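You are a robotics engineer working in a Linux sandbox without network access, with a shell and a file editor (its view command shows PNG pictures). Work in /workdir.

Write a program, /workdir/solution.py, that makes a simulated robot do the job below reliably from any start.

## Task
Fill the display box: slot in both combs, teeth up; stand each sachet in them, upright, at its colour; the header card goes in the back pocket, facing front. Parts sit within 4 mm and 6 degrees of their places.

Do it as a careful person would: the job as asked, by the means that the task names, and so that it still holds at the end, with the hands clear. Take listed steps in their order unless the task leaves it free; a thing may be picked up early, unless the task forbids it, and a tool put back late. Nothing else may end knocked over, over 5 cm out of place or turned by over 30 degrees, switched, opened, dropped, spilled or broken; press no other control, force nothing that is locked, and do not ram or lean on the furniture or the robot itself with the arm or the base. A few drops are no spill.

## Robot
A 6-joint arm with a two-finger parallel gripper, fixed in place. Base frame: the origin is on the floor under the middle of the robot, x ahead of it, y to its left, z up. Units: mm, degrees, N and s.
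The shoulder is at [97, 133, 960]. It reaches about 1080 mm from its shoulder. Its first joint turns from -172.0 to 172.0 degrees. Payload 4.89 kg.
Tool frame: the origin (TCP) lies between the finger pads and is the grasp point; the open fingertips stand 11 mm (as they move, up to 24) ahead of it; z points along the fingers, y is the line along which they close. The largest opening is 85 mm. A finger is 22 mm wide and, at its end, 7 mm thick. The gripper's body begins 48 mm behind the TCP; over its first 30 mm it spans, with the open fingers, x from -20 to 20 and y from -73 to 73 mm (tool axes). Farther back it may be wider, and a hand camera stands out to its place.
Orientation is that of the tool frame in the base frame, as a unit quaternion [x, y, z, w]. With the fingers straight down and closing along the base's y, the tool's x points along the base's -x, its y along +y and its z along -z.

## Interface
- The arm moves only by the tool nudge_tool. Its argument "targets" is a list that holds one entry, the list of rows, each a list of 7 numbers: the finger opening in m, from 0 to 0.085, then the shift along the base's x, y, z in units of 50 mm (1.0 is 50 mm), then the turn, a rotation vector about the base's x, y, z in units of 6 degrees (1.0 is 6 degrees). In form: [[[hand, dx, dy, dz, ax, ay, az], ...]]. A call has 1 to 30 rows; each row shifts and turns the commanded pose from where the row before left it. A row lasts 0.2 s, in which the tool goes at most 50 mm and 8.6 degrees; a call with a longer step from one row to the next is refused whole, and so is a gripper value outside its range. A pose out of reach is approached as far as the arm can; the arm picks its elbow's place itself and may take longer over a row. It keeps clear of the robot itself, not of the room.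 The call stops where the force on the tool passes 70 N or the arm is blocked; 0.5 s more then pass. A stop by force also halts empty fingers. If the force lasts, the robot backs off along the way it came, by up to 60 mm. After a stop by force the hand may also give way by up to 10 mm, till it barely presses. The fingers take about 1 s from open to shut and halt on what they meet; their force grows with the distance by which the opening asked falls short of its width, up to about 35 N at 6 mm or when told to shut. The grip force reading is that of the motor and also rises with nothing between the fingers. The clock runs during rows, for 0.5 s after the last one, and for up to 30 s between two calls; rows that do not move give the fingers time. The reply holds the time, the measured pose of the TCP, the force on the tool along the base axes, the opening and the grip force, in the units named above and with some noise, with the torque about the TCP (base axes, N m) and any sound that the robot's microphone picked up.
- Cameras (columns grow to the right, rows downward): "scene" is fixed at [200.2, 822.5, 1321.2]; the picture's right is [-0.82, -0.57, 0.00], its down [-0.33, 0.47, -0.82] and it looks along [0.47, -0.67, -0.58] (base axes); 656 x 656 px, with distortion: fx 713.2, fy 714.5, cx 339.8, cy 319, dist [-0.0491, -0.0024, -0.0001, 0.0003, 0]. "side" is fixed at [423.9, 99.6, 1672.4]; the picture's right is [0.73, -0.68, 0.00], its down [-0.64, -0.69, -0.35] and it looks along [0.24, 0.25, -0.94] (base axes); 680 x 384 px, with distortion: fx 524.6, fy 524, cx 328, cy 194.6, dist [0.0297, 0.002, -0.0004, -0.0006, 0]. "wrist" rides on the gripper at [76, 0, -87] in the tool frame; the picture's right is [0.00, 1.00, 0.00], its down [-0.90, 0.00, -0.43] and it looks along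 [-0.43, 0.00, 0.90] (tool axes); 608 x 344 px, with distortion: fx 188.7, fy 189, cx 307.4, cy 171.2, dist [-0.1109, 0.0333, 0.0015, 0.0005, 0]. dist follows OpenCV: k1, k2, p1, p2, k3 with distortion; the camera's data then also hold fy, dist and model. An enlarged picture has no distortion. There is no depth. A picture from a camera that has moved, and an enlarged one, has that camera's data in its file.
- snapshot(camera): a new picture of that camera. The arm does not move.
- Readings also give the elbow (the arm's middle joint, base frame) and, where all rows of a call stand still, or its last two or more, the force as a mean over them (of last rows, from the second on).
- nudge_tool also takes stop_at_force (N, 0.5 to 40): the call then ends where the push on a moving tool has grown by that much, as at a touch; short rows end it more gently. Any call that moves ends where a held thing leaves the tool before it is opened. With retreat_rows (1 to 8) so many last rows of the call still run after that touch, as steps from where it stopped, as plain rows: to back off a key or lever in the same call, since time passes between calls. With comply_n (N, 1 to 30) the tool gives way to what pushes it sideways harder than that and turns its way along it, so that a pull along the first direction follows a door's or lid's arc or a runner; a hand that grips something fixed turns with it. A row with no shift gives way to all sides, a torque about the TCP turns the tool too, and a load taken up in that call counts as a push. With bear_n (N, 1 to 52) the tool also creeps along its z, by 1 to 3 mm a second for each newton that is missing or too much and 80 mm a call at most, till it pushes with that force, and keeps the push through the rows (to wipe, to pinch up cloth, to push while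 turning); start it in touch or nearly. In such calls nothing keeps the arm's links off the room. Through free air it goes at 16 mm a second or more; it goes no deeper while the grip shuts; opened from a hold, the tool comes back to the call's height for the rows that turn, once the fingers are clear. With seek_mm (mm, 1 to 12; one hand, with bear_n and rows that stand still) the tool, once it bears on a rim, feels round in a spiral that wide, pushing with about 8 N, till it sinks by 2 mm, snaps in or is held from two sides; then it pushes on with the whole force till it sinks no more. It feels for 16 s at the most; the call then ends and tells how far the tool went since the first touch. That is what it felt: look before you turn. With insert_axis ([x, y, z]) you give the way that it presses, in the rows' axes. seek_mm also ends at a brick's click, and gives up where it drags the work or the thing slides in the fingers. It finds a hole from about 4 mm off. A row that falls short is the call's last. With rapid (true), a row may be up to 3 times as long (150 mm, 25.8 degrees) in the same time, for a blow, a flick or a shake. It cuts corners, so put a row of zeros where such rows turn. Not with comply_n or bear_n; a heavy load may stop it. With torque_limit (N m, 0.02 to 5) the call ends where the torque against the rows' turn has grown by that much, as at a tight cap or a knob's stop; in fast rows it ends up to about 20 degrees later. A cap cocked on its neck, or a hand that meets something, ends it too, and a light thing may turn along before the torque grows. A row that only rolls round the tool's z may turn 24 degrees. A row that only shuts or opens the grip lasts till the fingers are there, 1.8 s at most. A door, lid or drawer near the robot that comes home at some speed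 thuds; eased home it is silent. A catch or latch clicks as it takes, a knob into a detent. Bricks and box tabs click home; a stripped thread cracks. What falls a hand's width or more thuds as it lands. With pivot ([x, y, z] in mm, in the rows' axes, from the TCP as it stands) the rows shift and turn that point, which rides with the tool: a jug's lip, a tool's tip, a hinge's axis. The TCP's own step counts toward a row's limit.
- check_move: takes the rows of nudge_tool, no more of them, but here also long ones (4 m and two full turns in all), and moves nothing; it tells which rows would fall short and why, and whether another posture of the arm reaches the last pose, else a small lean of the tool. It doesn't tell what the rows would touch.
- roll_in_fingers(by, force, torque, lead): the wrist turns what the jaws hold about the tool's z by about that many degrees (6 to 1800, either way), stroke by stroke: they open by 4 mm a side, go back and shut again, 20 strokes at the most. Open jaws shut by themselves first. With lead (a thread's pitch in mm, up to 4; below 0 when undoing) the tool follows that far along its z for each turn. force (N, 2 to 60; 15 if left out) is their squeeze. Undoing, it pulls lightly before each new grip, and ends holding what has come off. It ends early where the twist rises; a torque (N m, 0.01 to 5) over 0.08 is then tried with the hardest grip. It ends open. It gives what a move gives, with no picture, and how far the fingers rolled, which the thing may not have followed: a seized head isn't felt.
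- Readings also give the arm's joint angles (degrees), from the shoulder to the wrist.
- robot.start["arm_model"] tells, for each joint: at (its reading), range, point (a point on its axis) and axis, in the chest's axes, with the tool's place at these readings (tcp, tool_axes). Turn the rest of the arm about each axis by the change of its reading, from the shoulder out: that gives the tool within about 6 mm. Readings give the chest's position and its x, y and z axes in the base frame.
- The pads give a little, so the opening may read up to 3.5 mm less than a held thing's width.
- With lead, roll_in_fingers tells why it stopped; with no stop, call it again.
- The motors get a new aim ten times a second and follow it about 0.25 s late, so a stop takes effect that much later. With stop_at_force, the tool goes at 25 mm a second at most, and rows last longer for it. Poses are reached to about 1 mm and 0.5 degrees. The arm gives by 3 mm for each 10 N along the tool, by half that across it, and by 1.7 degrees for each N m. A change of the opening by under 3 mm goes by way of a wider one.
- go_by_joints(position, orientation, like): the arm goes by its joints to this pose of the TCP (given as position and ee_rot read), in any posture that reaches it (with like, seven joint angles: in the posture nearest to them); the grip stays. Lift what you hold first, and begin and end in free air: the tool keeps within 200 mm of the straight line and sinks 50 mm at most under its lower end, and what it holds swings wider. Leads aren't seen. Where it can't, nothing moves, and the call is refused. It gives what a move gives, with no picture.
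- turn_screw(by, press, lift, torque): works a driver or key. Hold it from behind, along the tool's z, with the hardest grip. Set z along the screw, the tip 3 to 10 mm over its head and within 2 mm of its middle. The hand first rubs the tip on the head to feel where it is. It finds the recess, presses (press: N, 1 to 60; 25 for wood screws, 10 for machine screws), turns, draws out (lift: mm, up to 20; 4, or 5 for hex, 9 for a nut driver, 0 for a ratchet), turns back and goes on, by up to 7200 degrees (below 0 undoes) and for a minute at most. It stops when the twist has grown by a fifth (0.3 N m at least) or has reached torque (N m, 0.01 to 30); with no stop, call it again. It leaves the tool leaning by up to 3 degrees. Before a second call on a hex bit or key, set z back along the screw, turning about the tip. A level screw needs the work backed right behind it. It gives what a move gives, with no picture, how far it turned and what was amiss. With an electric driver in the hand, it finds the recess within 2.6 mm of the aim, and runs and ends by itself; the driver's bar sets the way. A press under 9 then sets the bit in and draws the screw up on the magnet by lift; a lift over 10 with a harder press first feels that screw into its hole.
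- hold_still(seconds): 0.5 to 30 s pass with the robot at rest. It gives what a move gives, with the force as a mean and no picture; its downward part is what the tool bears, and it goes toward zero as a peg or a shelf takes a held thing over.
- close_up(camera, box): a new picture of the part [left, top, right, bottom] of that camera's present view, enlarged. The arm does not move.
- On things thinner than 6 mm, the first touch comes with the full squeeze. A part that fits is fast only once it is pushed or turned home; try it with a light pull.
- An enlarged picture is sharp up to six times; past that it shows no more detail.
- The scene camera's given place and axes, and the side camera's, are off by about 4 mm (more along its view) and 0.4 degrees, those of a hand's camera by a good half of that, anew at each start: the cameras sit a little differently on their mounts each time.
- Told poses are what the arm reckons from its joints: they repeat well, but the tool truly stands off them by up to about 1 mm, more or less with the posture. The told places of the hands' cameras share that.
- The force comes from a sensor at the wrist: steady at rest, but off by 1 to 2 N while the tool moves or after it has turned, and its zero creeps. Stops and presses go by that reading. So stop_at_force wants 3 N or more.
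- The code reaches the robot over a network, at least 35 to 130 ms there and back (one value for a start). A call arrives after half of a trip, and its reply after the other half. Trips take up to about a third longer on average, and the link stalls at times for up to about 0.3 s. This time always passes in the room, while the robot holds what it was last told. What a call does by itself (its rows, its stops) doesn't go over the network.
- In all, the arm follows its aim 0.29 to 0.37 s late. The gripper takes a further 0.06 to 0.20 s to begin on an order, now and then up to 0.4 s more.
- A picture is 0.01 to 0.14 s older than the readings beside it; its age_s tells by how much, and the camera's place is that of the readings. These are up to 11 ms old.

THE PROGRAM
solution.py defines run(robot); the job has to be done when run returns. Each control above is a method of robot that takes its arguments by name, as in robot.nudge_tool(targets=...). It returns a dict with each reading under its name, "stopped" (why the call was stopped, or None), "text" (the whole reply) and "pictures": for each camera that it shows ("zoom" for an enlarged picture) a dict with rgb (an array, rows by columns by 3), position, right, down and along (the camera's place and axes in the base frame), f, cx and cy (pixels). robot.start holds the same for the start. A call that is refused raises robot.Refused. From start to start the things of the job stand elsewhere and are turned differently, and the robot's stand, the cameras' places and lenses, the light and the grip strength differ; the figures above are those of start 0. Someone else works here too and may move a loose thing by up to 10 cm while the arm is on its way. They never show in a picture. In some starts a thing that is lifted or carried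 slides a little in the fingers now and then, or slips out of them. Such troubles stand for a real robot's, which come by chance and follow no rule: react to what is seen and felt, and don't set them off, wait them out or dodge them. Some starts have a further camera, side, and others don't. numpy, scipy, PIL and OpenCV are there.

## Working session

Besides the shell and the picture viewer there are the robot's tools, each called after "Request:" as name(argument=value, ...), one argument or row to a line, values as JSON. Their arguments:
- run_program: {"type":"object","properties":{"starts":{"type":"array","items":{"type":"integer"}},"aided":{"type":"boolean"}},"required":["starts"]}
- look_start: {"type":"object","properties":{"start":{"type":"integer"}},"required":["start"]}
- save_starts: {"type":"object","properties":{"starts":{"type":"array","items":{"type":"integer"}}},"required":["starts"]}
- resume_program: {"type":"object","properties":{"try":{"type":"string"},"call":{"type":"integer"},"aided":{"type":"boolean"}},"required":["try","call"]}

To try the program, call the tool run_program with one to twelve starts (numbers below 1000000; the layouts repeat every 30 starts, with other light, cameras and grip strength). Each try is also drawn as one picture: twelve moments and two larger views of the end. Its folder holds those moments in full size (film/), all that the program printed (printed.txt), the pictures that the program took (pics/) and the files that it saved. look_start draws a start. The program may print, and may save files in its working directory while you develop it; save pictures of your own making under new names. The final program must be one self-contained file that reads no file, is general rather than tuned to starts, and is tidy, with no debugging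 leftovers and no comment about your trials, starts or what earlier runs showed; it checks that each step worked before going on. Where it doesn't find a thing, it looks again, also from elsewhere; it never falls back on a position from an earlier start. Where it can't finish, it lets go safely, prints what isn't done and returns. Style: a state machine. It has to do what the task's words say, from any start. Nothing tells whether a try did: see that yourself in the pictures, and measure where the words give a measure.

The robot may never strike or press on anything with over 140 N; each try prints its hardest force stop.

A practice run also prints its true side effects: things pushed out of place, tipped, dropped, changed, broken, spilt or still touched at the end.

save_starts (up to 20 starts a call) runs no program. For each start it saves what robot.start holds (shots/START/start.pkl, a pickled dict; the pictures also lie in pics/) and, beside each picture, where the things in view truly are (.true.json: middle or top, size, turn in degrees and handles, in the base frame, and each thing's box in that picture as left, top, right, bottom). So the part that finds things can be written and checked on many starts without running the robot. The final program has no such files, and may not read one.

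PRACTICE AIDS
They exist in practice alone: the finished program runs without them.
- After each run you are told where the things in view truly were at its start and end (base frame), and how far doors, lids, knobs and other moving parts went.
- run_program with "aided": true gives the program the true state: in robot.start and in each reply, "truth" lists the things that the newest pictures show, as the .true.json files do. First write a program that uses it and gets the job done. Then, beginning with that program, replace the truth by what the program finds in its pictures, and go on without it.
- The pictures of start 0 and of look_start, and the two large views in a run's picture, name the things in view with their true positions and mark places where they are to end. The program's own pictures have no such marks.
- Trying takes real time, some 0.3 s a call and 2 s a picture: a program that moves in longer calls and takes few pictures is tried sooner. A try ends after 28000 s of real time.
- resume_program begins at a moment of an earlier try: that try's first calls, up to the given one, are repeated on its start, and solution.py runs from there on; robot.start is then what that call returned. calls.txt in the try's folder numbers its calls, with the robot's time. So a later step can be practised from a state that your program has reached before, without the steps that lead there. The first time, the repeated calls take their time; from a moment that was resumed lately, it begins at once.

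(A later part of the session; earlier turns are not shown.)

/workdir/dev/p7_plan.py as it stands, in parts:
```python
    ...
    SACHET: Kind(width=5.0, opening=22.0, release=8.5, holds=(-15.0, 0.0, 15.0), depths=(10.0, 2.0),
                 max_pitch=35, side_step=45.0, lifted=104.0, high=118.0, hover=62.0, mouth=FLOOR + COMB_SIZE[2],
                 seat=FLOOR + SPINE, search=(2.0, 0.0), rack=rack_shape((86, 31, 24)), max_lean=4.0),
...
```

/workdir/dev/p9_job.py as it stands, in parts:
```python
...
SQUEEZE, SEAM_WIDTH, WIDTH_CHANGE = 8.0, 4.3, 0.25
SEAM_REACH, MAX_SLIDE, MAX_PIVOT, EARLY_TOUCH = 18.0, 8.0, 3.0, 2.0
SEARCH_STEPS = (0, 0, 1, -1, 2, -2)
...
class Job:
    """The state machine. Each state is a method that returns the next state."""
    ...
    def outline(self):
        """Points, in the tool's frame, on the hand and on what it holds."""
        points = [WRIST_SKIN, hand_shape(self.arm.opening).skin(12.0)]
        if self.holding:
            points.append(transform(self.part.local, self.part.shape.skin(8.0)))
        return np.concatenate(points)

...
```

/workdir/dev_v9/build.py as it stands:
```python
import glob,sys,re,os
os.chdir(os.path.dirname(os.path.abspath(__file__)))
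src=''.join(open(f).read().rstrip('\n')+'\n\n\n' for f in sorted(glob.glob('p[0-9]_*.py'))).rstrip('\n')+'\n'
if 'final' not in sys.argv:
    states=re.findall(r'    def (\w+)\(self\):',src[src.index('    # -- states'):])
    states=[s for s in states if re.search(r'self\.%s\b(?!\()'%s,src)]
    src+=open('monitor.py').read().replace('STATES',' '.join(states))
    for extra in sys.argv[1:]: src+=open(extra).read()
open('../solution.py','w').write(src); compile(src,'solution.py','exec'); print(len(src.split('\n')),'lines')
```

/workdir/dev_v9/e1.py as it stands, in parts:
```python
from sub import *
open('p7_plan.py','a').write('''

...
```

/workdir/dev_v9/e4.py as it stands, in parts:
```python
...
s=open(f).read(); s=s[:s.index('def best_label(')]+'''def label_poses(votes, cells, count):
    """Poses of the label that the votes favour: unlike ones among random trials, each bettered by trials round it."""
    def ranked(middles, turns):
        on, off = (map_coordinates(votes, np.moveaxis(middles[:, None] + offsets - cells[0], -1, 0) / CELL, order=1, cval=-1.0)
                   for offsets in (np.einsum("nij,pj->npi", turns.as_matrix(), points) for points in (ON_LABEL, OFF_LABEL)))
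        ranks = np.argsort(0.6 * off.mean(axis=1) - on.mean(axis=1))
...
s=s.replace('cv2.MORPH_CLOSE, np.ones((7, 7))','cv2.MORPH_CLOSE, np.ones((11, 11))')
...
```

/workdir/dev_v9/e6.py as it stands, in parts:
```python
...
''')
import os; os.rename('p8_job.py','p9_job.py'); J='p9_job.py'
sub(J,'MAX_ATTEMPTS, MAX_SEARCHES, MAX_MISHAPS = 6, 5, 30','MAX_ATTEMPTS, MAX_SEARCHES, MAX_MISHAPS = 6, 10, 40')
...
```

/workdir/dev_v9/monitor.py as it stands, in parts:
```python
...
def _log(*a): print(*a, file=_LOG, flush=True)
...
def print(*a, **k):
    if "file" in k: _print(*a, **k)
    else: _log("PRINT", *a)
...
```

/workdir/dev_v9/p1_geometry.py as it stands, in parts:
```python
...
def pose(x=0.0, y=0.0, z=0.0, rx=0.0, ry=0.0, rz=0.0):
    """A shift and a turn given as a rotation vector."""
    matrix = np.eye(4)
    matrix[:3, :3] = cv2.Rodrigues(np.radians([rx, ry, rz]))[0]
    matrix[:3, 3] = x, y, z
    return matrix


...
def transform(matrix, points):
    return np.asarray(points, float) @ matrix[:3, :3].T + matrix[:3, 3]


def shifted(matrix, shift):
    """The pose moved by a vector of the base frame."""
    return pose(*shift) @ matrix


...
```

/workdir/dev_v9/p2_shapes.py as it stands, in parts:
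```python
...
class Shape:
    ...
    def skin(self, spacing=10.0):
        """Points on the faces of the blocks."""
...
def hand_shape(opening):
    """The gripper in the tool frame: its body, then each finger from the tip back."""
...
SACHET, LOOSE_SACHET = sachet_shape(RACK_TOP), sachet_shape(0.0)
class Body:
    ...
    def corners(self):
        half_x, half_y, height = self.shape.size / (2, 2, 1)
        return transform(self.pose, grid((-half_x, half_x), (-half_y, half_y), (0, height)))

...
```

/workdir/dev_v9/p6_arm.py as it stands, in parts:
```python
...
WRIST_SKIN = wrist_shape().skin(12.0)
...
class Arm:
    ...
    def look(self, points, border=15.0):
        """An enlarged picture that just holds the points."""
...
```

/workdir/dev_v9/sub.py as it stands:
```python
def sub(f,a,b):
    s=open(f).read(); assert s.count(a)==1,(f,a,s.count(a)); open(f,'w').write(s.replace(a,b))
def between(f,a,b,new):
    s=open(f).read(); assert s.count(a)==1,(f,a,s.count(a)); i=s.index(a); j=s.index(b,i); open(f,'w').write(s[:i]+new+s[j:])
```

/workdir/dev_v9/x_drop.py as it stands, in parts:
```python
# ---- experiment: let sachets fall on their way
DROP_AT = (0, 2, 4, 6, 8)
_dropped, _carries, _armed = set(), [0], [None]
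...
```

```bash
cd /workdir/runs; for r in "033 035 037" "038"; do python3 - $r <<'E'
import re,glob,sys,collections
c=collections.Counter()
for a in sys.argv[1:]:
  for f in glob.glob('%s_*/log.txt'%a):
    for l in open(f):
        m=re.match(r'  final .* slot (\d) \[(.*)\] tilt (\S+)',l)
        if m and 2<float(m.group(3))<8: c[int(m.group(1)),'-X' if float(m.group(2).split()[1])>0 else '+X',int(float(m.group(3)))]+=1
print(sorted(c.items()))
E
done; grep -A9 "STATE insert" 038_start68/log.txt | sed -n 55,64p | cut -c1-170; grep -A6 "STATE release" 038_start68/log.txt | sed -n 41,46p | cut -c1-170
```

```text
[((1, '+X', 5), 2), ((2, '+X', 5), 1), ((5, '-X', 3), 1), ((6, '-X', 3), 1), ((7, '+X', 5), 1), ((8, '+X', 3), 1), ((9, '+X', 3), 2)]
[((1, '+X', 5), 1), ((1, '-X', 4), 1), ((2, '+X', 5), 1), ((2, '-X', 3), 1), ((3, '+X', 5), 1), ((3, '-X', 4), 1), ((4, '+X', 4), 1), ((4, '-X', 4), 1), ((6, '+X', 5), 1), ((6, '-X', 4), 1), ((6, '-X', 5), 1), ((8, '-X', 4), 1), ((8, '-X', 5), 2), ((9, '+X', 3), 2), ((9, '+X', 4), 2)]
--
STATE insert yellow sachet | yellow sachet in slot 4 cpu 21
    #135 t227 n7 d[ -0.4   0.3 -56.1] -> [733.4, 385.1, 852.5] F[0.8, 0.0, 0.7] T[0.0, 0.11, 0.01] w5.1 q7 -45 
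      miss [ 0.  -0.1 -0.5] [0.1, 0.06, -0.0]
    #136 shot 40 f 376
  fit display box v1 agree 0.91 colour 0.90 moved [-0.1  0.  -0.   0.   0.   0.1] err [-1.3  1.1  0.2] yaw 0.5 tilt 0/0.0
    #137 t228 n1 d[-0.1  0.1 -0.2] -> [733.4, 385.1, 852.7] F[0.8, 0.4, 0.4] T[-0.06, 0.1, 0.01] w5.1 q7 -45 
      miss [ 0.1 -0.2 -0.7] [0.1, 0.06, 0.06]
    #138 t234 n22 d[ -0.    0.  -26.2] -> [733.1, 385.3, 825.7] F[-0.2, 0.0, -0.7] T[0.01, -0.03, 0.01] w5.1 q7 -44 
      miss [0.  0.2 0.3] [0.1, 0.06, 0.06]
STATE release yellow sachet | yellow sachet in slot 4 cpu 21
    #140 t236 n1 d[ 2.7 -1.3 -0. ] -> [735.2, 383.6, 821.9] F[0.6, -0.3, 0.9] T[0.03, 0.09, -0.02] w5.1 q7 -45 
      miss [ 0.7  0.2 -0. ] [-0.07, 0.05, 0.0]
    #141 t237 n3 d[0. 0. 0.] -> [735.2, 383.7, 821.9] F[0.3, -0.1, 0.0] T[0.02, 0.06, -0.01] w8.2 q7 -45 
    #142 t239 n4 d[ 1.5 -0.7 50. ] -> [737.3, 383.4, 872.4] F[-0.1, 0.3, -0.4] T[-0.03, -0.01, -0.03] w8.2 q7 -45 
      miss [-0.3 -0.1 -0.6] [0.02, -0.07, -0.0]
```

```bash
cd /workdir/dev; sed -n '1052,1088p;1126,1150p' ../runs/038_start208/log.txt | grep -v "      miss" | sed 's/ T\[[^]]*\]//; s/the force on the tool.*//' | cut -c1-140; cat x_lift2.py | head -40
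```

```text
STATE retrieve red sachet | red sachet in slot 9 cpu 88
PRINT rescue open 85 at [ 2.7 18.3 40. ] tilt 36/55 slot [539.8 585.8] cpu 1
    #426 t741 n30 d[ 20.  -71.2 -88.9] -> [963.3, 256.7, 852.3] F[6.7, -0.1, -1.7] w85.2 q7 142 
    #427 t742 n1 d[0. 0. 0.] -> [963.1, 257.0, 851.5] F[6.2, 0.3, -1.7] w84.7 q7 142 
    #428 t746 n11 d[ 18.3  18.6 -81.7] -> [980.8, 275.7, 769.9] F[0.4, -0.8, -1.3] w84.7 q7 143 
    #429 t749 n9 d[  0.3  -0.2 -10.1] -> [981.0, 275.7, 762.2] F[0.3, 0.2, 3.3] w85.2 q7 143 
    #430 t750 n3 d[0. 0. 0.] -> [980.4, 276.2, 764.2] F[-2.6, 2.2, 7.3] w79.9 q7 143 
    #431 t752 n6 d[ 0. -0. 45.] -> [980.9, 275.3, 804.6] F[0.2, 0.8, 0.8] w79.9 q7 143 
STATE put_back red sachet | red sachet in slot 9 cpu 89
    #432 t759 n30 d[-299.5  208.2   89.5] -> [681.1, 483.6, 894.1] F[-6.6, 2.7, 1.0] w79.9 q7 -36 
    #433 t763 n14 d[-133.1   92.6  -15. ] -> [548.1, 575.9, 879.7] F[-9.4, 2.4, 1.6] w79.9 q7 -118 
    #434 t766 n8 d[  0.1   0.  -70.1] -> [547.7, 575.8, 809.0] F[-0.1, -0.5, 0.2] w79.9 q7 -118 
    #435 t768 n18 d[  0.2   0.1 -36. ] -> [548.1, 575.7, 804.5] F[0.1, 0.2, 0.8] w79.9 q7 -118 stopped in row 5: 
    #436 t769 n3 d[0. 0. 8.] -> [547.8, 575.7, 813.2] F[0.4, 0.3, -0.5] w79.9 q7 -118 
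    #437 t770 n1 d[-2.  3. -0.] -> [545.8, 579.6, 813.1] F[-0.2, -0.2, -0.3] w79.9 q7 -117 
    #438 t772 n20 d[  0.1  -0.2 -39.6] -> [545.9, 579.1, 804.7] F[-0.6, -0.1, 0.9] w79.9 q7 -117 stopped in row 6: 
    #439 t773 n3 d[0. 0. 8.] -> [545.9, 579.2, 812.8] F[-0.1, 0.3, -0.1] w79.9 q7 -117 
    #440 t774 n1 d[ 4.7 -5.7  0. ] -> [550.9, 573.9, 813.0] F[-0.3, 0.4, 1.2] w79.9 q7 -118 
    #441 t776 n20 d[ -0.1  -0.1 -39.7] -> [550.8, 573.8, 804.7] F[0.4, -0.3, 0.0] w79.9 q7 -118 stopped in row 6: 
    #442 t777 n3 d[0. 0. 8.] -> [550.5, 573.6, 813.1] F[0.3, 0.2, -0.7] w79.9 q7 -118 
    #443 t778 n1 d[-3.1  3.1 -0. ] -> [548.2, 576.9, 813.0] F[0.5, -0.3, 0.0] w79.9 q7 -118 
    #444 t780 n20 d[ -0.1  -0.  -39.7] -> [548.0, 576.5, 804.6] F[-0.3, 0.6, 1.1] w79.9 q7 -118 stopped in row 7: 
    #445 t781 n3 d[0. 0. 0.] -> [548.0, 576.5, 804.6] F[-0.7, 0.2, 0.0] w85.2 q7 -118 
    #446 t783 n4 d[-0.1 -0.  50. ] -> [548.0, 576.4, 854.6] F[-0.2, 1.0, 0.0] w85.2 q7 -118 
STATE retrieve red sachet | red sachet in slot 9 cpu 99
PRINT rescue open 85 at [  2.7 -18.3  40. ] tilt 10/55 slot [519.7 608.8] cpu 0
    #462 t816 n18 d[-127.4   -9.5  -89. ] -> [482.7, 646.6, 850.6] F[6.5, -1.4, 0.0] w85.2 q7 93 
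    #463 t820 n11 d[ -4.6   6.7 -89.2] -> [477.9, 653.6, 761.1] F[0.7, 0.3, 0.6] w85.2 q7 94 
    #464 t823 n9 d[ 0.2  0.1 -9.9] -> [477.9, 653.5, 751.0] F[-0.9, -0.9, -0.5] w85.2 q7 94 
    #465 t824 n3 d[0. 0. 0.] -> [477.9, 653.4, 751.1] F[-1.1, -1.0, 0.0] w79.9 q7 94 
    #466 t826 n6 d[-0.6 -0.5 45. ] -> [477.2, 652.7, 796.6] F[-0.6, -0.7, -0.5] w79.9 q7 94 
STATE put_back red sachet | red sachet in slot 9 cpu 99
    #467 t829 n13 d[ 36.4 -37.6  77.6] -> [513.2, 615.2, 874.4] F[-2.8, -2.7, -0.9] w79.9 q7 118 
    #468 t833 n8 d[  0.2   0.1 -70.1] -> [513.2, 615.1, 803.6] F[0.2, 0.1, 0.6] w79.9 q7 118 
    #469 t834 n18 d[  0.2   0.1 -35.9] -> [513.4, 615.1, 799.3] F[0.6, 0.1, 0.4] w79.9 q7 118 stopped in row 5: 
    #470 t836 n3 d[0. 0. 8.] -> [513.2, 615.0, 807.0] F[-0.3, 0.2, 0.0] w79.9 q7 118 
    #471 t836 n1 d[-1.8  3.  -0. ] -> [511.9, 618.0, 807.7] F[0.6, -0.1, -0.7] w79.9 q7 118 
    #472 t838 n20 d[ -0.1   0.  -39.3] -> [511.7, 617.9, 799.4] F[-0.5, -0.4, 1.7] w79.9 q7 118 stopped in row 7: 
    #473 t840 n3 d[0. 0. 8.] -> [511.6, 618.2, 807.7] F[-0.2, 0.3, 0.3] w79.9 q7 118 
    #474 t841 n1 d[ 4.5 -5.1  0. ] -> [515.7, 613.6, 807.7] F[-0.4, -0.6, -0.3] w79.9 q7 117 

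# ---- experiment: let sachets fall over their racks
DROP_AT = (0, 2, 4, 6)
_dropped, _carries = set(), [0]
_carry0 = Job.carry
def _carry(self):
    if self.part.shape is SACHET and self.place not in _dropped:
        _dropped.add(self.place); _carries[0] += 1
        r = np.random.default_rng(int(abs(self.box.pose[0, 3]) * 1000) + _carries[0])
        if not _far(self.box) and _carries[0] in (4 + int(self.box.pose[1, 3] / 7) % 2, 7 + int(self.box.pose[0, 3] / 7) % 2):
            foot = self.handling.origin @ pose(0, r.choice([-1, 1]) * r.uniform(2, 5), r.uniform(35, 80), r.uniform(-2, 2), r.uniform(-4, 4), r.uniform(-2, 2))
            self.arm.move(foot @ inverse(self.part.local), step=15)
            self.arm.set_fingers(12.0); self.arm.move(shifted(self.arm.aim, 30 * Z)); self.arm.set_fingers(0.0)
            seen = {}
            for cam in ("scene", "wrist"):
                for t in self.robot.r.snapshot(camera=cam)["truth"]:
                    if t["name"].endswith(" sachet") and (t.get("tilt", 9) > 6 or min(abs(t["centre"][2] - 764), abs(t["centre"][2] - 776)) > 1): seen[tuple(t["centre"])] = t
            for t in seen.values(): _log("FALLEN", {k: v for k, v in t.items() if k != "box"})
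            raise Mishap("dropped")
    return _carry0(self)
_carry.__name__ = "carry"; Job.carry = _carry

def _far(box): return (box.pose[0, 3] - 60 + box.pose[1, 3]) * 0.7071 > 860
_places_in = places_in
def places_in(box):
    P = _places_in(box)
    return P[:2] + P[2:11:2] + P[3:11:2] + P[11:] if _far(box) else P
```

```bash
cd /workdir/dev; python3 - <<'E'
from sub import *
sub('p7_plan.py','lifted=104.0, high=118.0','lifted=112.0, high=128.0')
sub('p9_job.py','''        """Points, in the tool's frame, on the hand and on what it holds."""
        points = [WRIST_SKIN, hand_shape(self.arm.opening).skin(12.0)]
        if self.holding:
            points.append(transform(self.part.local, self.part.shape.skin(8.0)))
''','''        """Points, in the tool's frame, on the hand and on what it holds, also where that would be after a slide."""
        points = [WRIST_SKIN, hand_shape(self.arm.opening).skin(12.0)]
        if self.holding:
            points += [transform(self.part.local @ pose(z=-slide), self.part.shape.skin(8.0)) for slide in (0, SLIDE_ROOM)]
''')
sub('p9_job.py','SEAM_REACH, MAX_SLIDE, MAX_PIVOT, EARLY_TOUCH = 18.0,','SEAM_REACH, SLIDE_ROOM, MAX_SLIDE, MAX_PIVOT, EARLY_TOUCH = 18.0, 15.0,')
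E
cat > x_shallow.py <<'E'

# ---- experiment: take some sachets by their very top, as after a long slide
_n = [0]
_take0 = Job.take_hold
def _take(self, over, *way):
    if self.part.shape is SACHET and _STATE[0].startswith("grasp") and self.attempts[self.place] == 1:
        _n[0] += 1
        if _n[0] in (2, 4, 5, 7):
            r = np.random.default_rng(int(abs(self.box.pose[0, 3]) * 1000) + _n[0]); up = r.uniform(19, 26)
            _log("PRINT shallow by %.1f" % up)
            _take0(self, over, shifted(way[0], up * Z + r.uniform(-1, 1) * way[0][:3, 1]))
            self.handling.grip_true = True
            self.arm.reading = dict(self.arm.reading, position=list(np.array(self.arm.reading["position"]) - up * Z))
            return
    _take0(self, over, *way)
Job.take_hold = _take
_pb0 = Job.put_back
def _pb(self):
    _STATE[0] = "held " + self.part.name
    self.arm.look(self.part.corners())
    return _pb0(self)
_pb.__name__ = "put_back"; Job.put_back = _pb
E
sed -i 's/^DROP_AT = (0, 2, 4, 6, 8)/DROP_AT = (2, 5, 7)/' x_drop.py; cat x_quick.py | head; python3 build.py x_shallow.py x_drop.py
```

```text
MAX_ATTEMPTS = 2
_places_in = places_in
def places_in(box): return _places_in(box)[:-1]
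1947 lines
```

Request:
run_program(
  starts=[2,3,5,7,9,12,14,27],
  aided=true,
)

```text
start 2: the program ran to its end; ended at 528 s after 324 calls; force stops 0; side effects: none; picture: runs/039_start2/film.png
truly, at the start (base frame, mm): display box middle [766.0, 433.0, 748.0], turned -43.0 degrees; card comb middle [685.0, 291.0, 745.0], turned -45.0 degrees; card comb middle [711.0, 317.0, 745.0], turned -45.0 degrees; mint sachet middle [844.0, 306.0, 764.0], turned 56.0 degrees; mint sachet middle [557.0, 576.0, 764.0], turned 35.0 degrees; mint sachet middle [921.0, 254.0, 764.0], turned 56.0 degrees; chamomile sachet middle [592.0, 526.0, 764.0], turned 35.0 degrees; chamomile sachet middle [895.0, 271.0, 764.0], turned 56.0 degrees; chamomile sachet middle [539.0, 602.0, 764.0], turned 35.0 degrees; hibiscus sachet middle [870.0, 289.0, 764.0], turned 56.0 degrees; hibiscus sachet middle [575.0, 551.0, 764.0], turned 35.0 degrees; hibiscus sachet middle [610.0, 500.0, 764.0], turned 35.0 degrees; header card middle [642.0, 629.0, 791.0], turned -45.0 degrees
truly, at the end (base frame, mm): display box middle [760.0, 436.0, 748.0], turned -43.0 degrees; card comb middle [737.0, 411.0, 745.0], turned -43.0 degrees; card comb middle [778.0, 455.0, 745.0], turned -43.0 degrees; mint sachet middle [695.0, 492.0, 776.0], turned 47.0 degrees; mint sachet middle [710.0, 479.0, 776.0], turned 47.0 degrees; mint sachet middle [740.0, 447.0, 769.0], turned 47.0 degrees; chamomile sachet middle [593.0, 524.0, 764.0], turned 34.0 degrees; chamomile sachet middle [896.0, 270.0, 764.0], turned 55.0 degrees; chamomile sachet middle [541.0, 601.0, 764.0], turned 34.0 degrees; hibiscus sachet middle [821.0, 375.0, 776.0], turned 47.0 degrees; hibiscus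 sachet middle [804.0, 390.0, 776.0], turned 47.0 degrees; hibiscus sachet middle [789.0, 404.0, 776.0], turned 47.0 degrees; header card middle [802.0, 481.0, 791.0], turned -43.0 degrees; sachet rack middle [883.0, 279.0, 734.0], turned -35.0 degrees; comb rack middle [698.0, 303.0, 728.0], turned 45.0 degrees; crimping iron plug middle [1064.0, 421.0, 764.0], turned -135.0 degrees
truly, parts that move: crimping iron jaw turns from 16 (shut) to 0 (open) degrees: 16 at the start, 16 to 16 on the way, 16 at the end

start 3: the program ran to its end; ended at 573 s after 349 calls; force stops 0; side effects: none; picture: runs/039_start3/film.png
truly, at the start (base frame, mm): display box middle [682.0, 446.0, 748.0], turned -39.0 degrees; card comb middle [633.0, 287.0, 745.0], turned -44.0 degrees; card comb middle [659.0, 313.0, 745.0], turned -44.0 degrees; mint sachet middle [769.0, 332.0, 764.0], turned 46.0 degrees; mint sachet middle [454.0, 586.0, 764.0], turned 39.0 degrees; mint sachet middle [835.0, 267.0, 764.0], turned 46.0 degrees; chamomile sachet middle [493.0, 537.0, 764.0], turned 39.0 degrees; chamomile sachet middle [813.0, 288.0, 764.0], turned 46.0 degrees; chamomile sachet middle [435.0, 610.0, 764.0], turned 39.0 degrees; hibiscus sachet middle [791.0, 310.0, 764.0], turned 46.0 degrees; hibiscus sachet middle [474.0, 561.0, 764.0], turned 39.0 degrees; hibiscus sachet middle [513.0, 513.0, 764.0], turned 39.0 degrees; header card middle [565.0, 655.0, 791.0], turned -43.0 degrees; comb rack middle [646.0, 300.0, 728.0], turned 46.0 degrees
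truly, at the end (base frame, mm): display box middle [678.0, 450.0, 748.0], turned -39.0 degrees; card comb middle [694.0, 470.0, 745.0], turned -39.0 degrees; card comb middle [656.0, 423.0, 745.0], turned -39.0 degrees; mint sachet middle [739.0, 363.0, 768.0], turned 46.0 degrees; mint sachet middle [610.0, 501.0, 776.0], turned 51.0 degrees; mint sachet middle [626.0, 487.0, 776.0], turned 51.0 degrees; chamomile sachet middle [658.0, 461.0, 776.0], turned 51.0 degrees; chamomile sachet middle [677.0, 446.0, 776.0], turned 51.0 degrees; chamomile sachet middle [454.0, 586.0, 770.0], turned 39.0 degrees; hibiscus sachet middle [791.0, 310.0, 764.0], turned 46.0 degrees; hibiscus sachet middle [475.0, 560.0, 764.0], turned 39.0 degrees; hibiscus sachet middle [709.0, 419.0, 776.0], turned 51.0 degrees; header card middle [715.0, 498.0, 791.0], turned -39.0 degrees; sachet rack middle [803.0, 299.0, 734.0], turned -44.0 degrees; comb rack middle [647.0, 301.0, 728.0], turned 46.0 degrees; crimping iron plug middle [993.0, 421.0, 764.0], turned -135.0 degrees
truly, parts that move: crimping iron jaw turns from 16 (shut) to 0 (open) degrees: 16 at the start, 16 to 16 on the way, 16 at the end

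start 5: the program ran to its end; ended at 843 s after 491 calls; force stops 0; side effects: none; picture: runs/039_start5/film.png
truly, at the start (base frame, mm): display box middle [870.0, 417.0, 748.0], turned -45.0 degrees; card comb middle [749.0, 333.0, 745.0], turned -40.0 degrees; card comb middle [772.0, 361.0, 745.0], turned -40.0 degrees; mint sachet middle [910.0, 238.0, 764.0], turned 33.0 degrees; mint sachet middle [612.0, 539.0, 764.0], turned 20.0 degrees; mint sachet middle [960.0, 159.0, 764.0], turned 33.0 degrees; chamomile sachet middle [634.0, 481.0, 764.0], turned 20.0 degrees; chamomile sachet middle [944.0, 185.0, 764.0], turned 33.0 degrees; chamomile sachet middle [601.0, 568.0, 764.0], turned 20.0 degrees; hibiscus sachet middle [927.0, 212.0, 764.0], turned 33.0 degrees; hibiscus sachet middle [623.0, 510.0, 764.0], turned 20.0 degrees; hibiscus sachet middle [645.0, 452.0, 764.0], turned 20.0 degrees; header card middle [712.0, 595.0, 791.0], turned -34.0 degrees
truly, at the end (base frame, mm): display box middle [866.0, 423.0, 748.0], turned -44.0 degrees; card comb middle [884.0, 442.0, 745.0], turned -44.0 degrees; card comb middle [841.0, 399.0, 745.0], turned -44.0 degrees; mint sachet middle [832.0, 451.0, 776.0], turned 46.0 degrees; mint sachet middle [816.0, 466.0, 776.0], turned 46.0 degrees; mint sachet middle [803.0, 479.0, 776.0], turned 45.0 degrees; chamomile sachet middle [849.0, 434.0, 776.0], turned 45.0 degrees; chamomile sachet middle [862.0, 421.0, 776.0], turned 45.0 degrees; chamomile sachet middle [878.0, 406.0, 776.0], turned 45.0 degrees; hibiscus sachet middle [908.0, 375.0, 776.0], turned 45.0 degrees; hibiscus sachet middle [720.0, 462.0, 747.0], turned 80.0 degrees; hibiscus sachet middle [893.0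, 391.0, 776.0], turned 45.0 degrees; header card middle [907.0, 466.0, 791.0], turned -44.0 degrees; comb rack middle [760.0, 347.0, 728.0], turned 50.0 degrees; sachet rack middle [937.0, 197.0, 734.0], turned -57.0 degrees; crimping iron plug middle [1170.0, 385.0, 764.0], turned -135.0 degrees
truly, parts that move: crimping iron jaw turns from 16 (shut) to 0 (open) degrees: 16 at the start, 16 to 16 on the way, 16 at the end

start 7: the program ran to its end; ended at 336 s after 201 calls; force stops 0; side effects: none; picture: runs/039_start7/film.png
truly, at the start (base frame, mm): display box middle [725.0, 357.0, 748.0], turned -47.0 degrees; card comb middle [605.0, 261.0, 745.0], turned -50.0 degrees; card comb middle [633.0, 284.0, 745.0], turned -50.0 degrees; mint sachet middle [762.0, 155.0, 764.0], turned 60.0 degrees; mint sachet middle [474.0, 478.0, 764.0], turned 48.0 degrees; mint sachet middle [842.0, 108.0, 764.0], turned 60.0 degrees; chamomile sachet middle [519.0, 436.0, 764.0], turned 48.0 degrees; chamomile sachet middle [815.0, 124.0, 764.0], turned 60.0 degrees; chamomile sachet middle [451.0, 499.0, 764.0], turned 48.0 degrees; hibiscus sachet middle [789.0, 139.0, 764.0], turned 60.0 degrees; hibiscus sachet middle [497.0, 457.0, 764.0], turned 48.0 degrees; hibiscus sachet middle [542.0, 415.0, 764.0], turned 48.0 degrees; header card middle [581.0, 504.0, 791.0], turned -45.0 degrees
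truly, at the end (base frame, mm): display box middle [723.0, 361.0, 748.0], turned -46.0 degrees; card comb middle [741.0, 379.0, 745.0], turned -47.0 degrees; card comb middle [698.0, 338.0, 745.0], turned -46.0 degrees; mint sachet middle [659.0, 421.0, 776.0], turned 44.0 degrees; mint sachet middle [728.0, 354.0, 769.0], turned 44.0 degrees; mint sachet middle [674.0, 405.0, 776.0], turned 44.0 degrees; chamomile sachet middle [519.0, 436.0, 764.0], turned 48.0 degrees; chamomile sachet middle [817.0, 123.0, 764.0], turned 59.0 degrees; chamomile sachet middle [451.0, 499.0, 764.0], turned 48.0 degrees; hibiscus sachet middle [791.0, 139.0, 764.0], turned 59.0 degrees; hibiscus sachet middle [780.0, 295.0, 776.0], turned 44.0 degrees; hibiscus sachet middle [765.0, 311.0, 776.0], turned 44.0 degrees; header card middle [581.0, 504.0, 791.0], turned -45.0 degrees; comb rack middle [620.0, 273.0, 728.0], turned 39.0 degrees; sachet rack middle [804.0, 131.0, 734.0], turned -32.0 degrees; crimping iron plug middle [1029.0, 315.0, 764.0], turned -135.0 degrees

start 9: the program ran to its end; ended at 688 s after 400 calls; force stops 0; side effects: none; picture: runs/039_start9/film.png
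truly, at the start (base frame, mm): display box middle [763.0, 319.0, 748.0], turned -46.0 degrees; card comb middle [625.0, 188.0, 745.0], turned -54.0 degrees; card comb middle [654.0, 209.0, 745.0], turned -54.0 degrees; mint sachet middle [799.0, 149.0, 764.0], turned 43.0 degrees; mint sachet middle [496.0, 411.0, 764.0], turned 53.0 degrees; mint sachet middle [862.0, 81.0, 764.0], turned 43.0 degrees; chamomile sachet middle [546.0, 374.0, 764.0], turned 53.0 degrees; chamomile sachet middle [841.0, 104.0, 764.0], turned 43.0 degrees; chamomile sachet middle [471.0, 429.0, 764.0], turned 53.0 degrees; hibiscus sachet middle [820.0, 126.0, 764.0], turned 43.0 degrees; hibiscus sachet middle [521.0, 392.0, 764.0], turned 53.0 degrees; hibiscus sachet middle [571.0, 355.0, 764.0], turned 53.0 degrees; header card middle [640.0, 487.0, 791.0], turned -31.0 degrees; sachet rack middle [521.0, 392.0, 734.0], turned -37.0 degrees; comb rack middle [639.0, 198.0, 728.0], turned 36.0 degrees; card rack middle [639.0, 485.0, 733.0], turned 59.0 degrees
truly, at the end (base frame, mm): display box middle [761.0, 324.0, 748.0], turned -44.0 degrees; card comb middle [780.0, 343.0, 745.0], turned -44.0 degrees; card comb middle [737.0, 300.0, 745.0], turned -44.0 degrees; mint sachet middle [725.0, 320.0, 769.0], turned 45.0 degrees; mint sachet middle [711.0, 368.0, 776.0], turned 46.0 degrees; mint sachet middle [697.0, 383.0, 776.0], turned 46.0 degrees; chamomile sachet middle [546.0, 374.0, 764.0], turned 53.0 degrees; chamomile sachet middle [841.0, 103.0, 764.0], turned 43.0 degrees; chamomile sachet middle [471.0, 429.0, 764.0], turned 53.0 degrees; hibiscus sachet middle [820.0, 262.0, 776.0], turned 46.0 degrees; hibiscus sachet middle [804.0, 277.0, 776.0], turned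 45.0 degrees; hibiscus sachet middle [789.0, 292.0, 776.0], turned 46.0 degrees; header card middle [804.0, 369.0, 791.0], turned -45.0 degrees; sachet rack middle [831.0, 114.0, 734.0], turned -47.0 degrees; comb rack middle [640.0, 199.0, 728.0], turned 36.0 degrees; crimping iron plug middle [1064.0, 279.0, 764.0], turned -135.0 degrees
truly, parts that move: crimping iron jaw turns from 16 (shut) to 0 (open) degrees: 16 at the start, 16 to 16 on the way, 16 at the end

start 12: the program ran to its end; ended at 1022 s after 615 calls; force stops 0; side effects: none; picture: runs/039_start12/film.png
truly, at the start (base frame, mm): display box middle [810.0, 339.0, 748.0], turned -48.0 degrees; card comb middle [694.0, 248.0, 745.0], turned -53.0 degrees; card comb middle [722.0, 270.0, 745.0], turned -53.0 degrees; mint sachet middle [862.0, 186.0, 764.0], turned 38.0 degrees; mint sachet middle [574.0, 483.0, 764.0], turned 9.0 degrees; mint sachet middle [919.0, 112.0, 764.0], turned 38.0 degrees; chamomile sachet middle [584.0, 421.0, 764.0], turned 9.0 degrees; chamomile sachet middle [900.0, 137.0, 764.0], turned 38.0 degrees; chamomile sachet middle [569.0, 513.0, 764.0], turned 9.0 degrees; hibiscus sachet middle [881.0, 161.0, 764.0], turned 38.0 degrees; hibiscus sachet middle [579.0, 452.0, 764.0], turned 9.0 degrees; hibiscus sachet middle [589.0, 391.0, 764.0], turned 9.0 degrees; header card middle [648.0, 565.0, 791.0], turned -53.0 degrees; comb rack middle [708.0, 259.0, 728.0], turned 37.0 degrees; sachet rack middle [579.0, 452.0, 734.0], turned -81.0 degrees; card rack middle [647.0, 564.0, 733.0], turned 37.0 degrees
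truly, at the end (base frame, mm): display box middle [818.0, 332.0, 748.0], turned -45.0 degrees; card comb middle [836.0, 350.0, 745.0], turned -45.0 degrees; card comb middle [794.0, 307.0, 745.0], turned -45.0 degrees; mint sachet middle [784.0, 359.0, 776.0], turned 46.0 degrees; mint sachet middle [769.0, 374.0, 776.0], turned 46.0 degrees; mint sachet middle [755.0, 388.0, 776.0], turned 46.0 degrees; chamomile sachet middle [799.0, 343.0, 776.0], turned 45.0 degrees; chamomile sachet middle [814.0, 329.0, 776.0], turned 46.0 degrees; chamomile sachet middle [829.0, 315.0, 776.0], turned 46.0 degrees; hibiscus sachet middle [845.0, 299.0, 776.0], turned 46.0 degrees; hibiscus sachet middle [860.0, 283.0, 776.0], turned 45.0 degrees; hibiscus sachet middle [876.0, 269.0, 776.0], turned 46.0 degrees; header card middle [860.0, 376.0, 791.0], turned -45.0 degrees; sachet rack middle [893.0, 144.0, 734.0], turned -52.0 degrees; comb rack middle [708.0, 259.0, 728.0], turned 37.0 degrees; crimping iron plug middle [1100.0, 315.0, 764.0], turned -135.0 degrees
truly, parts that move: crimping iron jaw turns from 16 (shut) to 0 (open) degrees: 16 at the start, 16 to 16 on the way, 16 at the end

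start 14: the program ran to its end; ended at 895 s after 514 calls; force stops 0; side effects: none; picture: runs/039_start14/film.png
truly, at the start (base frame, mm): display box middle [729.0, 407.0, 748.0], turned -43.0 degrees; card comb middle [605.0, 299.0, 745.0], turned -52.0 degrees; card comb middle [633.0, 321.0, 745.0], turned -52.0 degrees; mint sachet middle [761.0, 221.0, 764.0], turned 31.0 degrees; mint sachet middle [468.0, 489.0, 764.0], turned 59.0 degrees; mint sachet middle [808.0, 141.0, 764.0], turned 31.0 degrees; chamomile sachet middle [521.0, 457.0, 764.0], turned 59.0 degrees; chamomile sachet middle [792.0, 168.0, 764.0], turned 31.0 degrees; chamomile sachet middle [441.0, 505.0, 764.0], turned 59.0 degrees; hibiscus sachet middle [776.0, 195.0, 764.0], turned 31.0 degrees; hibiscus sachet middle [494.0, 473.0, 764.0], turned 59.0 degrees; hibiscus sachet middle [548.0, 441.0, 764.0], turned 59.0 degrees; header card middle [547.0, 610.0, 791.0], turned -12.0 degrees; sachet rack middle [494.0, 473.0, 734.0], turned -31.0 degrees
truly, at the end (base frame, mm): display box middle [722.0, 413.0, 748.0], turned -43.0 degrees; card comb middle [740.0, 433.0, 745.0], turned -43.0 degrees; card comb middle [699.0, 389.0, 745.0], turned -43.0 degrees; mint sachet middle [734.0, 267.0, 752.0], turned 21.0 degrees; mint sachet middle [672.0, 455.0, 776.0], turned 47.0 degrees; mint sachet middle [658.0, 468.0, 776.0], turned 47.0 degrees; chamomile sachet middle [736.0, 395.0, 776.0], turned -133.0 degrees; chamomile sachet middle [705.0, 425.0, 776.0], turned 47.0 degrees; chamomile sachet middle [721.0, 410.0, 776.0], turned 47.0 degrees; hibiscus sachet middle [777.0, 194.0, 764.0], turned 30.0 degrees; hibiscus sachet middle [766.0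, 367.0, 776.0], turned 47.0 degrees; hibiscus sachet middle [751.0, 382.0, 776.0], turned 47.0 degrees; header card middle [764.0, 459.0, 791.0], turned -43.0 degrees; comb rack middle [619.0, 310.0, 728.0], turned 38.0 degrees; sachet rack middle [785.0, 181.0, 734.0], turned -59.0 degrees; crimping iron plug middle [1029.0, 385.0, 764.0], turned -135.0 degrees
truly, parts that move: crimping iron jaw turns from 16 (shut) to 0 (open) degrees: 16 at the start, 16 to 16 on the way, 16 at the end

start 27: the program ran to its end; ended at 966 s after 564 calls; force stops 0; side effects: db sachet2 on the floor; picture: runs/039_start27/film.png
truly, at the start (base frame, mm): display box middle [699.0, 384.0, 748.0], turned -43.0 degrees; card comb middle [536.0, 302.0, 745.0], turned -46.0 degrees; card comb middle [562.0, 327.0, 745.0], turned -46.0 degrees; mint sachet middle [812.0, 267.0, 764.0], turned 68.0 degrees; mint sachet middle [454.0, 541.0, 764.0], turned 41.0 degrees; mint sachet middle [899.0, 232.0, 764.0], turned 68.0 degrees; chamomile sachet middle [494.0, 494.0, 764.0], turned 41.0 degrees; chamomile sachet middle [870.0, 244.0, 764.0], turned 68.0 degrees; chamomile sachet middle [434.0, 564.0, 764.0], turned 41.0 degrees; hibiscus sachet middle [841.0, 255.0, 764.0], turned 68.0 degrees; hibiscus sachet middle [474.0, 517.0, 764.0], turned 41.0 degrees; hibiscus sachet middle [515.0, 470.0, 764.0], turned 41.0 degrees; header card middle [542.0, 604.0, 791.0], turned -52.0 degrees; sachet rack middle [474.0, 517.0, 734.0], turned -49.0 degrees
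truly, at the end (base frame, mm): display box middle [694.0, 389.0, 748.0], turned -43.0 degrees; card comb middle [711.0, 409.0, 745.0], turned -43.0 degrees; card comb middle [670.0, 365.0, 745.0], turned -43.0 degrees; mint sachet middle [790.0, 268.0, 747.0], turned 55.0 degrees; mint sachet middle [630.0, 444.0, 776.0], turned 47.0 degrees; mint sachet middle [1010.0, 240.0, 3.0], turned -34.0 degrees; chamomile sachet middle [493.0, 495.0, 764.0], turned 40.0 degrees; chamomile sachet middle [870.0, 244.0, 764.0], turned 68.0 degrees; chamomile sachet middle [681.0, 391.0, 769.0], turned 47.0 degrees; hibiscus sachet middle [843.0, 255.0, 764.0], turned 68.0 degrees; hibiscus sachet middle [738.0, 343.0, 776.0], turned 47.0 degrees; hibiscus sachet middle [722.0, 358.0, 776.0], turned 47.0 degrees; header card middle [736.0, 435.0, 791.0], turned -43.0 degrees; sachet rack middle [856.0, 250.0, 734.0], turned -22.0 degrees; comb rack middle [550.0, 314.0, 728.0], turned 44.0 degrees; crimping iron plug middle [993.0, 350.0, 764.0], turned -135.0 degrees
truly, parts that move: crimping iron jaw turns from 16 (shut) to 0 (open) degrees: 16 at the start, 16 to 16 on the way, 16 at the end
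```

```bash
cd /workdir/dev; cat > rep4.py <<'E'
import sys,glob,re
for f in sorted(glob.glob('/workdir/runs/%s_start*/log.txt'%sys.argv[1])):
    out=[]
    for l in open(f):
        l=l.strip()
        if l.startswith('PRINT found'):
            m=re.match(r'PRINT found (\S+) \[(.*?)\] yaw (\S+) tilt (\S+) lean (\S+) z \[(.*?)\] (?:err \[(.*?)\])?',l)
            e=max(abs(float(x)) for x in m.group(7).split()) if m.group(7) else -1
            out.append('F%s(t%s l%s z%s e%.0f)'%(m.group(1)[:3],m.group(4),m.group(5),'-'.join('%d'%(float(x)-720) for x in m.group(6).split()),e))
        elif l.startswith('PRINT rescue'): out.append('R'+(re.sub(r'.*open (\d+).*tilt (\S+).*',r'\1@\2',l) if 'open' in l else 'none'))
        elif l.startswith('PRINT dropped'): out.append('\n    DROP')
        elif l.startswith('PRINT shallow'): out.append('\n    SH'+l.split()[-1])
        elif l.startswith('STATE release'): out.append('rel')
        elif l.startswith('PRINT') and 'no room' not in l and 'left the tool' not in l and 'Not done' not in l and 'filled' not in l:
            out.append(re.sub(r'PRINT |the |green |yellow |red |sachet | in fingers| on way in','',l)[:34].replace(' ','_'))
        elif l.startswith('TRUE'): out.append(l[:8])
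        elif 'Traceback' in l: out.append('TRACEBACK')
    print(f.split('/')[3][9:],re.sub(r'(\S+)( \1)+',r'\1*',' '.join(out)))
E
python3 rep4.py 039
```

```text
12 rel* 
    SH22.9 caught_on_way_in* rel 
    DROP rel 
    SH20.7 rel 
    SH25.2 caught_on_way_in* rel 
    DROP F0.9(t60 l49 z0-92 e0) R22@50/30 rel 
    SH22.2 caught_on_way_in* rel 
    DROP F0.9(t49 l49 z-1-57 e1) R22@56/30 rel* TRUE ok 
14 rel* 
    SH21.6 rel 
    DROP F0.9(t76 l64 z1-66 e0) Rnone 
    SH20.0 rel 
    SH23.7 caught_on_way_in* rel 
    DROP F0.9(t96 l75 z9-50 e1) R85@22/55 F1.0(t90 l2 z4-120 e1) R22@45/45 rel 
    SH20.3 rel 
    DROP F0.9(t90 l89 z96-102 e1) R85@36/55 F0.9(t90 l5 z4-119 e1) R22@45/45 rel F1.0(t76 l64 z1-67 e1) Rnone rel TRUE BAD
2 rel* 
    SH22.0 rel 
    DROP F0.9(t89 l89 z47-55 e2) Rnone 
    SH20.8 rel 
    SH24.8 slid_in_fingers rel 
    DROP F0.8(t19 l19 z2-79 e2) R22@48/45 rel F1.0(t90 l89 z47-54 e1) Rnone rel TRUE BAD
27 rel* 
    SH23.9 caught_on_way_in* F0.9(t62 l61 z0-56 e1) Rnone lift:_is_not_between_fingers F0.0(t9 l8 z108-192 e123) F0.3(t89 l86 z36-50 e40) approach:_no_grip_on_reaches_its_p* 
    DROP F0.8(t90 l89 z46-53 e1) Rnone 
    SH23.0 slid_in_fingers rel 
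    SH25.6 caught_on_way_in* rel F1.0(t64 l62 z0-55 e1) Rnone F1.0(t90 l90 z47-52 e0) Rnone rel TRUE BAD
3 rel* 
    SH20.2 rel 
    DROP F0.8(t83 l83 z43-58 e1) Rnone 
    SH21.4 rel 
    SH23.5 caught_on_way_in* rel 
    DROP F0.8(t54 l54 z26-78 e2) Rnone 
    SH19.4 rel F1.0(t82 l82 z40-58 e1) Rnone F0.8(t53 l53 z24-78 e1) Rnone rel TRUE BAD
5 rel* 
    SH20.4 rel 
    DROP F0.9(t90 l87 z44-54 e1) R85@38/55 F1.0(t90 l1 z5-120 e1) R22@45/45 rel 
    SH20.4 rel 
    SH22.6 caught_on_way_in* rel 
    DROP rel 
    SH19.5 rel 
    DROP F0.9(t51 l51 z0-56 e1) Rnone rel F1.0(t51 l51 z0-56 e1) Rnone header_card_caught_on_way_in* rel TRUE BAD
7 rel* 
    SH19.8 rel 
    DROP F0.9(t90 l89 z46-54 e1) Rnone 
    SH19.8 rel 
    SH20.6 rel F1.0(t90 l89 z46-54 e1) Rnone TRUE BAD
9 rel* 
    SH23.3 caught_on_way_in* rel 
    DROP F0.9(t89 l89 z47-55 e2) Rnone 
    SH21.5 rel 
    SH19.7 rel 
    DROP F0.7(t77 l77 z31-54 e3) R85@35/55 F0.6(t90 l5 z5-121 e2) R22@45/45 rel F1.0(t89 l89 z47-55 e2) Rnone rel TRUE BAD
```

```bash
cd /workdir; grep -n -i -A22 "def choose_drag\|def drag" dev_v8/p8_rescue.py dev_v8/p9_job.py | cut -d- -f3- | cut -c1-170 | head -70; grep -l "STATE drag" runs/*/log.txt | tr '\n' ' '
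```

```text
dev_v8/p8_rescue.py:89:def choose_drag(sachet, view, bodies, table):
    """The pose in which the shut fingers press on a lying sachet, and the shift that gives it most room; or None."""
    others, middle = [body for body in bodies if body is not sachet], (sachet.pose @ TO_MIDDLE)[:3, 3]
    steps, skin = np.arange(-DRAG_RADIUS, DRAG_RADIUS, CELL), transform(sachet.pose, SACHET.skin(8.0))
    cells = grid(steps, steps, table) + middle * (1, 1, 0)
    bare = bare_table(cells, view, sachet, others)
    flat = Body(sachet.name, SACHET, pose(*middle[:2], table, rz=heading(sachet.pose)) @ pose(rx=90) @ inverse(TO_MIDDLE))
    options = []
    for length, angle in itertools.product(DRAG_LENGTHS, range(0, 360, 15)):
        shift = length * pose(rz=angle)[:3, 0]
        touching = [sum(np.sum(body.distances(skin + share * shift) == 0) for body in others)
                    for share in np.linspace(0, 1, 8)]
        nearness = ramp(flat.distances(cells - shift), DRAG_ROOM, 0.0)
        if max(touching) <= touching[0] + 3 and bare[nearness == 1].mean() > 0.75:
            options.append((length / 2500 - np.average(bare, weights=nearness), shift))
    presses = [leaned(pose(*middle) @ pointing(heading(sachet.pose) + turn) @ pose(z=-FINGERTIP), middle, 20)
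               for turn in (90, 270, 0, 180)]
    for (_, shift), press in itertools.product(sorted(options, key=lambda option: option[0]), presses):
        tools = [] if press is None else [shifted(press, share * shift) for share in np.linspace(0, 1, 8)]
        if tools and leaned(tools[-1], middle, 0) is not None and clearance(tools, hand_points(SHUT), others) > 2.0:
            return press, shift
    return None

dev_v8/p9_job.py:562:    def drag(self):
        """Press lightly on a lying sachet and slide it to where the table is bare all round."""
        below = np.r_[(self.part.pose @ TO_MIDDLE)[:2, 3], self.box.pose[2, 3]]
        view = self.look_around(below, heading(self.front) + 90, 240, DRAG_RADIUS)
        plan = choose_drag(self.part, view, self.bodies + self.racks(), below[2])
        if plan is None or lean_of(self.part.pose) < LYING or self.box.distance([below]) == 0:
            self.handling.searches = MAX_SEARCHES
            return self.choose
        (press, shift), self.arm.opening = plan, SHUT.opening
        self.travel(shifted(press, BACK_OFF * Z))
        if not (self.arm.move(shifted(press, 12 * Z), step=8, touch=TOUCH_FORCE)
                or self.arm.move(shifted(press, -15 * Z), step=1.5, touch=TOUCH_FORCE)):
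            raise Mishap(f"the fingers did not meet the fallen {self.part.name}")
        self.arm.move(shifted(self.arm.aim, shift), step=2, bear=TOUCH_FORCE)
        del self.fallen[self.part]
        self.part.pose = shifted(self.part.pose, shift)
        return self.seek

    def inspect(self):
        """Look over all but the combs, which are hidden now; go back to any place that turns out empty."""
        self.arm.opening = 85.0
        views = self.look_into_box()
        for place in [place for place in self.filled if place.shape is not COMB]:
runs/031_start31/log.txt runs/031_start37/log.txt runs/031_start40/log.txt runs/031_start51/log.txt runs/031_start59/log.txt 
```

```bash
cd /workdir/dev; for s in 31 37 40 51 59; do echo == $s; grep -A14 "STATE drag" ../runs/031_start$s/log.txt | grep -v "   miss\|shot" | grep "^    #\|PRINT" | sed 's/ T\[[^]]*\]//; s/the force on the tool.*//' | cut -c1-150 | head -5;  grep "PRINT found" ../runs/031_start$s/log.txt | cut -c13-90 | head -5; done
```

```text
== 31
    #285 t525 n4 d[-44.2   3.4  20. ] -> [636.4, 417.5, 961.4] F[0.1, -0.2, -0.8] w85.2 q7 -17 
PRINT drag None
    #287 t531 n5 d[-6.2 46.5 -1.5] -> [629.4, 465.3, 959.7] F[0.4, -0.9, -0.8] w50.4 q7 1 
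    #289 t535 n17 d[-19.9 -10.6 -48.7] -> [609.8, 453.4, 910.3] F[-0.7, 2.2, 1.1] w50.4 q7 -80 
0.52 [620.2 390.8 763.7] yaw 43 tilt 53 lean 53 z [737. 790.] err [ -0.2 -10.9
0.94 [613.7 398.1 770.4] yaw 42 tilt 54 lean 54 z [744. 797.] err [-0.1 -1.1  
1.04 [613.7 398.  770.5] yaw 43 tilt 54 lean 54 z [745. 797.] err [-0.2 -1.2  
== 37
    #649 t1163 n4 d[-43.7  -0.   20. ] -> [432.4, 552.3, 960.4] F[0.5, -0.5, -0.5] w85.2 q7 -13 
PRINT drag (array([416.1, 526.8, 760.8]), array([-30.,  52.,   0.]))
    #651 t1170 n17 d[ -16.2  -25.3 -154.4] -> [415.4, 526.9, 805.8] F[0.0, -0.5, 2.5] w0.0 q7 -94 
    #652 t1172 n5 d[  0.2  -0.  -33. ] -> [415.3, 526.7, 773.1] F[-0.7, 0.6, 0.5] w0.0 q7 -94 
    #653 t1174 n19 d[  0.2   0.  -27.1] -> [415.4, 526.8, 767.3] F[0.3, 0.3, -0.3] w0.0 q7 -94 stopped in row 7: 
0.96 [416.6 526.4 737.5] yaw 48 tilt 113 lean 67 z [719. 756.] err [-0.  -0.9 
0.53 [791.4 312.1 746.4] yaw 53 tilt 30 lean 19 z [689. 804.] err [ 17.8 -19.7
0.68 [794.6 315.1 740.8] yaw 53 tilt 32 lean 21 z [684. 798.] err [ 22.  -20.5
0.47 [825.7 241.5 784. ] yaw 57 tilt 74 lean 66 z [754. 814.] err [ 3.7  9.9 -
0.56 [828.4 242.4 779.2] yaw 59 tilt 68 lean 60 z [743. 816.] err [  6.2   8. 
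== 40
    #249 t434 n3 d[  8.1 -35.2  19.9] -> [438.1, 543.7, 959.4] F[0.1, 0.1, -0.4] w84.8 q7 -1 
PRINT drag (array([416.3, 522.7, 795. ]), array([-60. , 103.9,   0. ]))
    #251 t440 n15 d[ -21.7  -20.9 -119.7] -> [416.4, 523.1, 840.1] F[-0.5, 1.7, 1.3] w0.0 q7 70 
    #252 t442 n5 d[ -0.   -0.1 -33. ] -> [416.2, 523.1, 806.9] F[-0.6, 0.3, 0.4] w0.0 q7 70 
    #253 t444 n18 d[  0.   -0.1 -27. ] -> [416.2, 523.4, 801.4] F[-0.3, 0.7, 0.9] w0.0 q7 70 stopped in row 7: 
0.93 [415.4 522.6 770.3] yaw 64 tilt 54 lean 54 z [744. 797.] err [1.5 0.1 0.3
1.03 [416.3 522.7 771. ] yaw 63 tilt 53 lean 53 z [744. 798.] err [ 1.5 -0.1  
0.88 [386.  575.6 770.6] yaw 63 tilt 55 lean 55 z [745. 796.] err [ 1.7 -0.2  
1.06 [386.4 575.8 770.4] yaw 63 tilt 55 lean 55 z [745. 796.] err [ 1.4 -0.   
1.02 [384.5 576.7 770.3] yaw 63 tilt 55 lean 55 z [745. 796.] err [1.4 0.2 0.3
== 51
    #249 t428 n4 d[ -5.9 -49.   20. ] -> [622.0, 565.9, 961.6] F[0.1, 0.0, -0.3] w85.2 q7 -7 
PRINT drag (array([600. , 544.8, 796.3]), array([-60. , 103.9,   0. ]))
    #251 t434 n17 d[ -21.9  -20.6 -120.4] -> [600.9, 545.4, 841.0] F[0.9, -0.7, 0.3] w0.0 q7 -85 
    #252 t436 n5 d[ -0.2  -0.2 -32.9] -> [600.6, 545.1, 808.2] F[0.0, -0.3, 0.1] w0.0 q7 -85 
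    #253 t438 n18 d[ -0.1  -0.1 -27. ] -> [600.8, 545.3, 801.8] F[-0.2, 1.0, 1.2] w0.0 q7 -85 stopped in row 8: 
0.84 [599.9 545.1 772.2] yaw 30 tilt 54 lean 54 z [746. 799.] err [-0.4  1.5  
0.93 [600.  544.8 772.3] yaw 30 tilt 54 lean 54 z [746. 799.] err [-0.5  1.1  
0.89 [563.8 607.5 771.9] yaw 30 tilt 55 lean 55 z [746. 798.] err [0.  0.5 1.9
1.05 [564.  607.3 772.3] yaw 30 tilt 55 lean 55 z [746. 798.] err [0.1 0.3 2.3
1.04 [561.2 611.9 772.3] yaw 30 tilt 55 lean 55 z [746. 798.] err [-0.8  0.3  
== 59
    #476 t895 n3 d[ 13.7 -37.2  19.9] -> [575.8, 479.7, 961.0] F[1.3, 0.3, 0.4] w84.8 q7 -12 
PRINT drag (array([554. , 458.9, 785.2]), array([-40. , -69.3,   0. ]))
    #478 t899 n8 d[ -21.6  -20.9 -130.6] -> [553.7, 458.4, 830.5] F[2.2, 0.0, 0.4] w0.0 q7 -30 
    #479 t901 n5 d[  0.1   0.1 -33.1] -> [554.2, 458.5, 797.8] F[-0.6, -0.2, 0.4] w0.0 q7 -30 
    #480 t904 n19 d[ -0.    0.1 -27.2] -> [554.0, 458.2, 786.4] F[0.2, 0.4, 0.5] w0.0 q7 -30 stopped in row 12: 
0.88 [547.5 446.2 760.4] yaw 62 tilt 77 lean 77 z [748. 773.] err [1.4 1.3 1.4
0.88 [547.8 446.2 759.5] yaw 61 tilt 75 lean 75 z [745. 774.] err [1.2 1.6 0.5
0.85 [548.7 448.7 760.2] yaw 62 tilt 76 lean 76 z [747. 773.] err [0.8 1.2 1.2
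0.85 [549.6 450.1 760.1] yaw 62 tilt 76 lean 76 z [747. 773.] err [1.3 1.5 1.1
0.85 [551.  452.  760.6] yaw 61 tilt 77 lean 77 z [748. 773.] err [1.8 0.9 1.6
```

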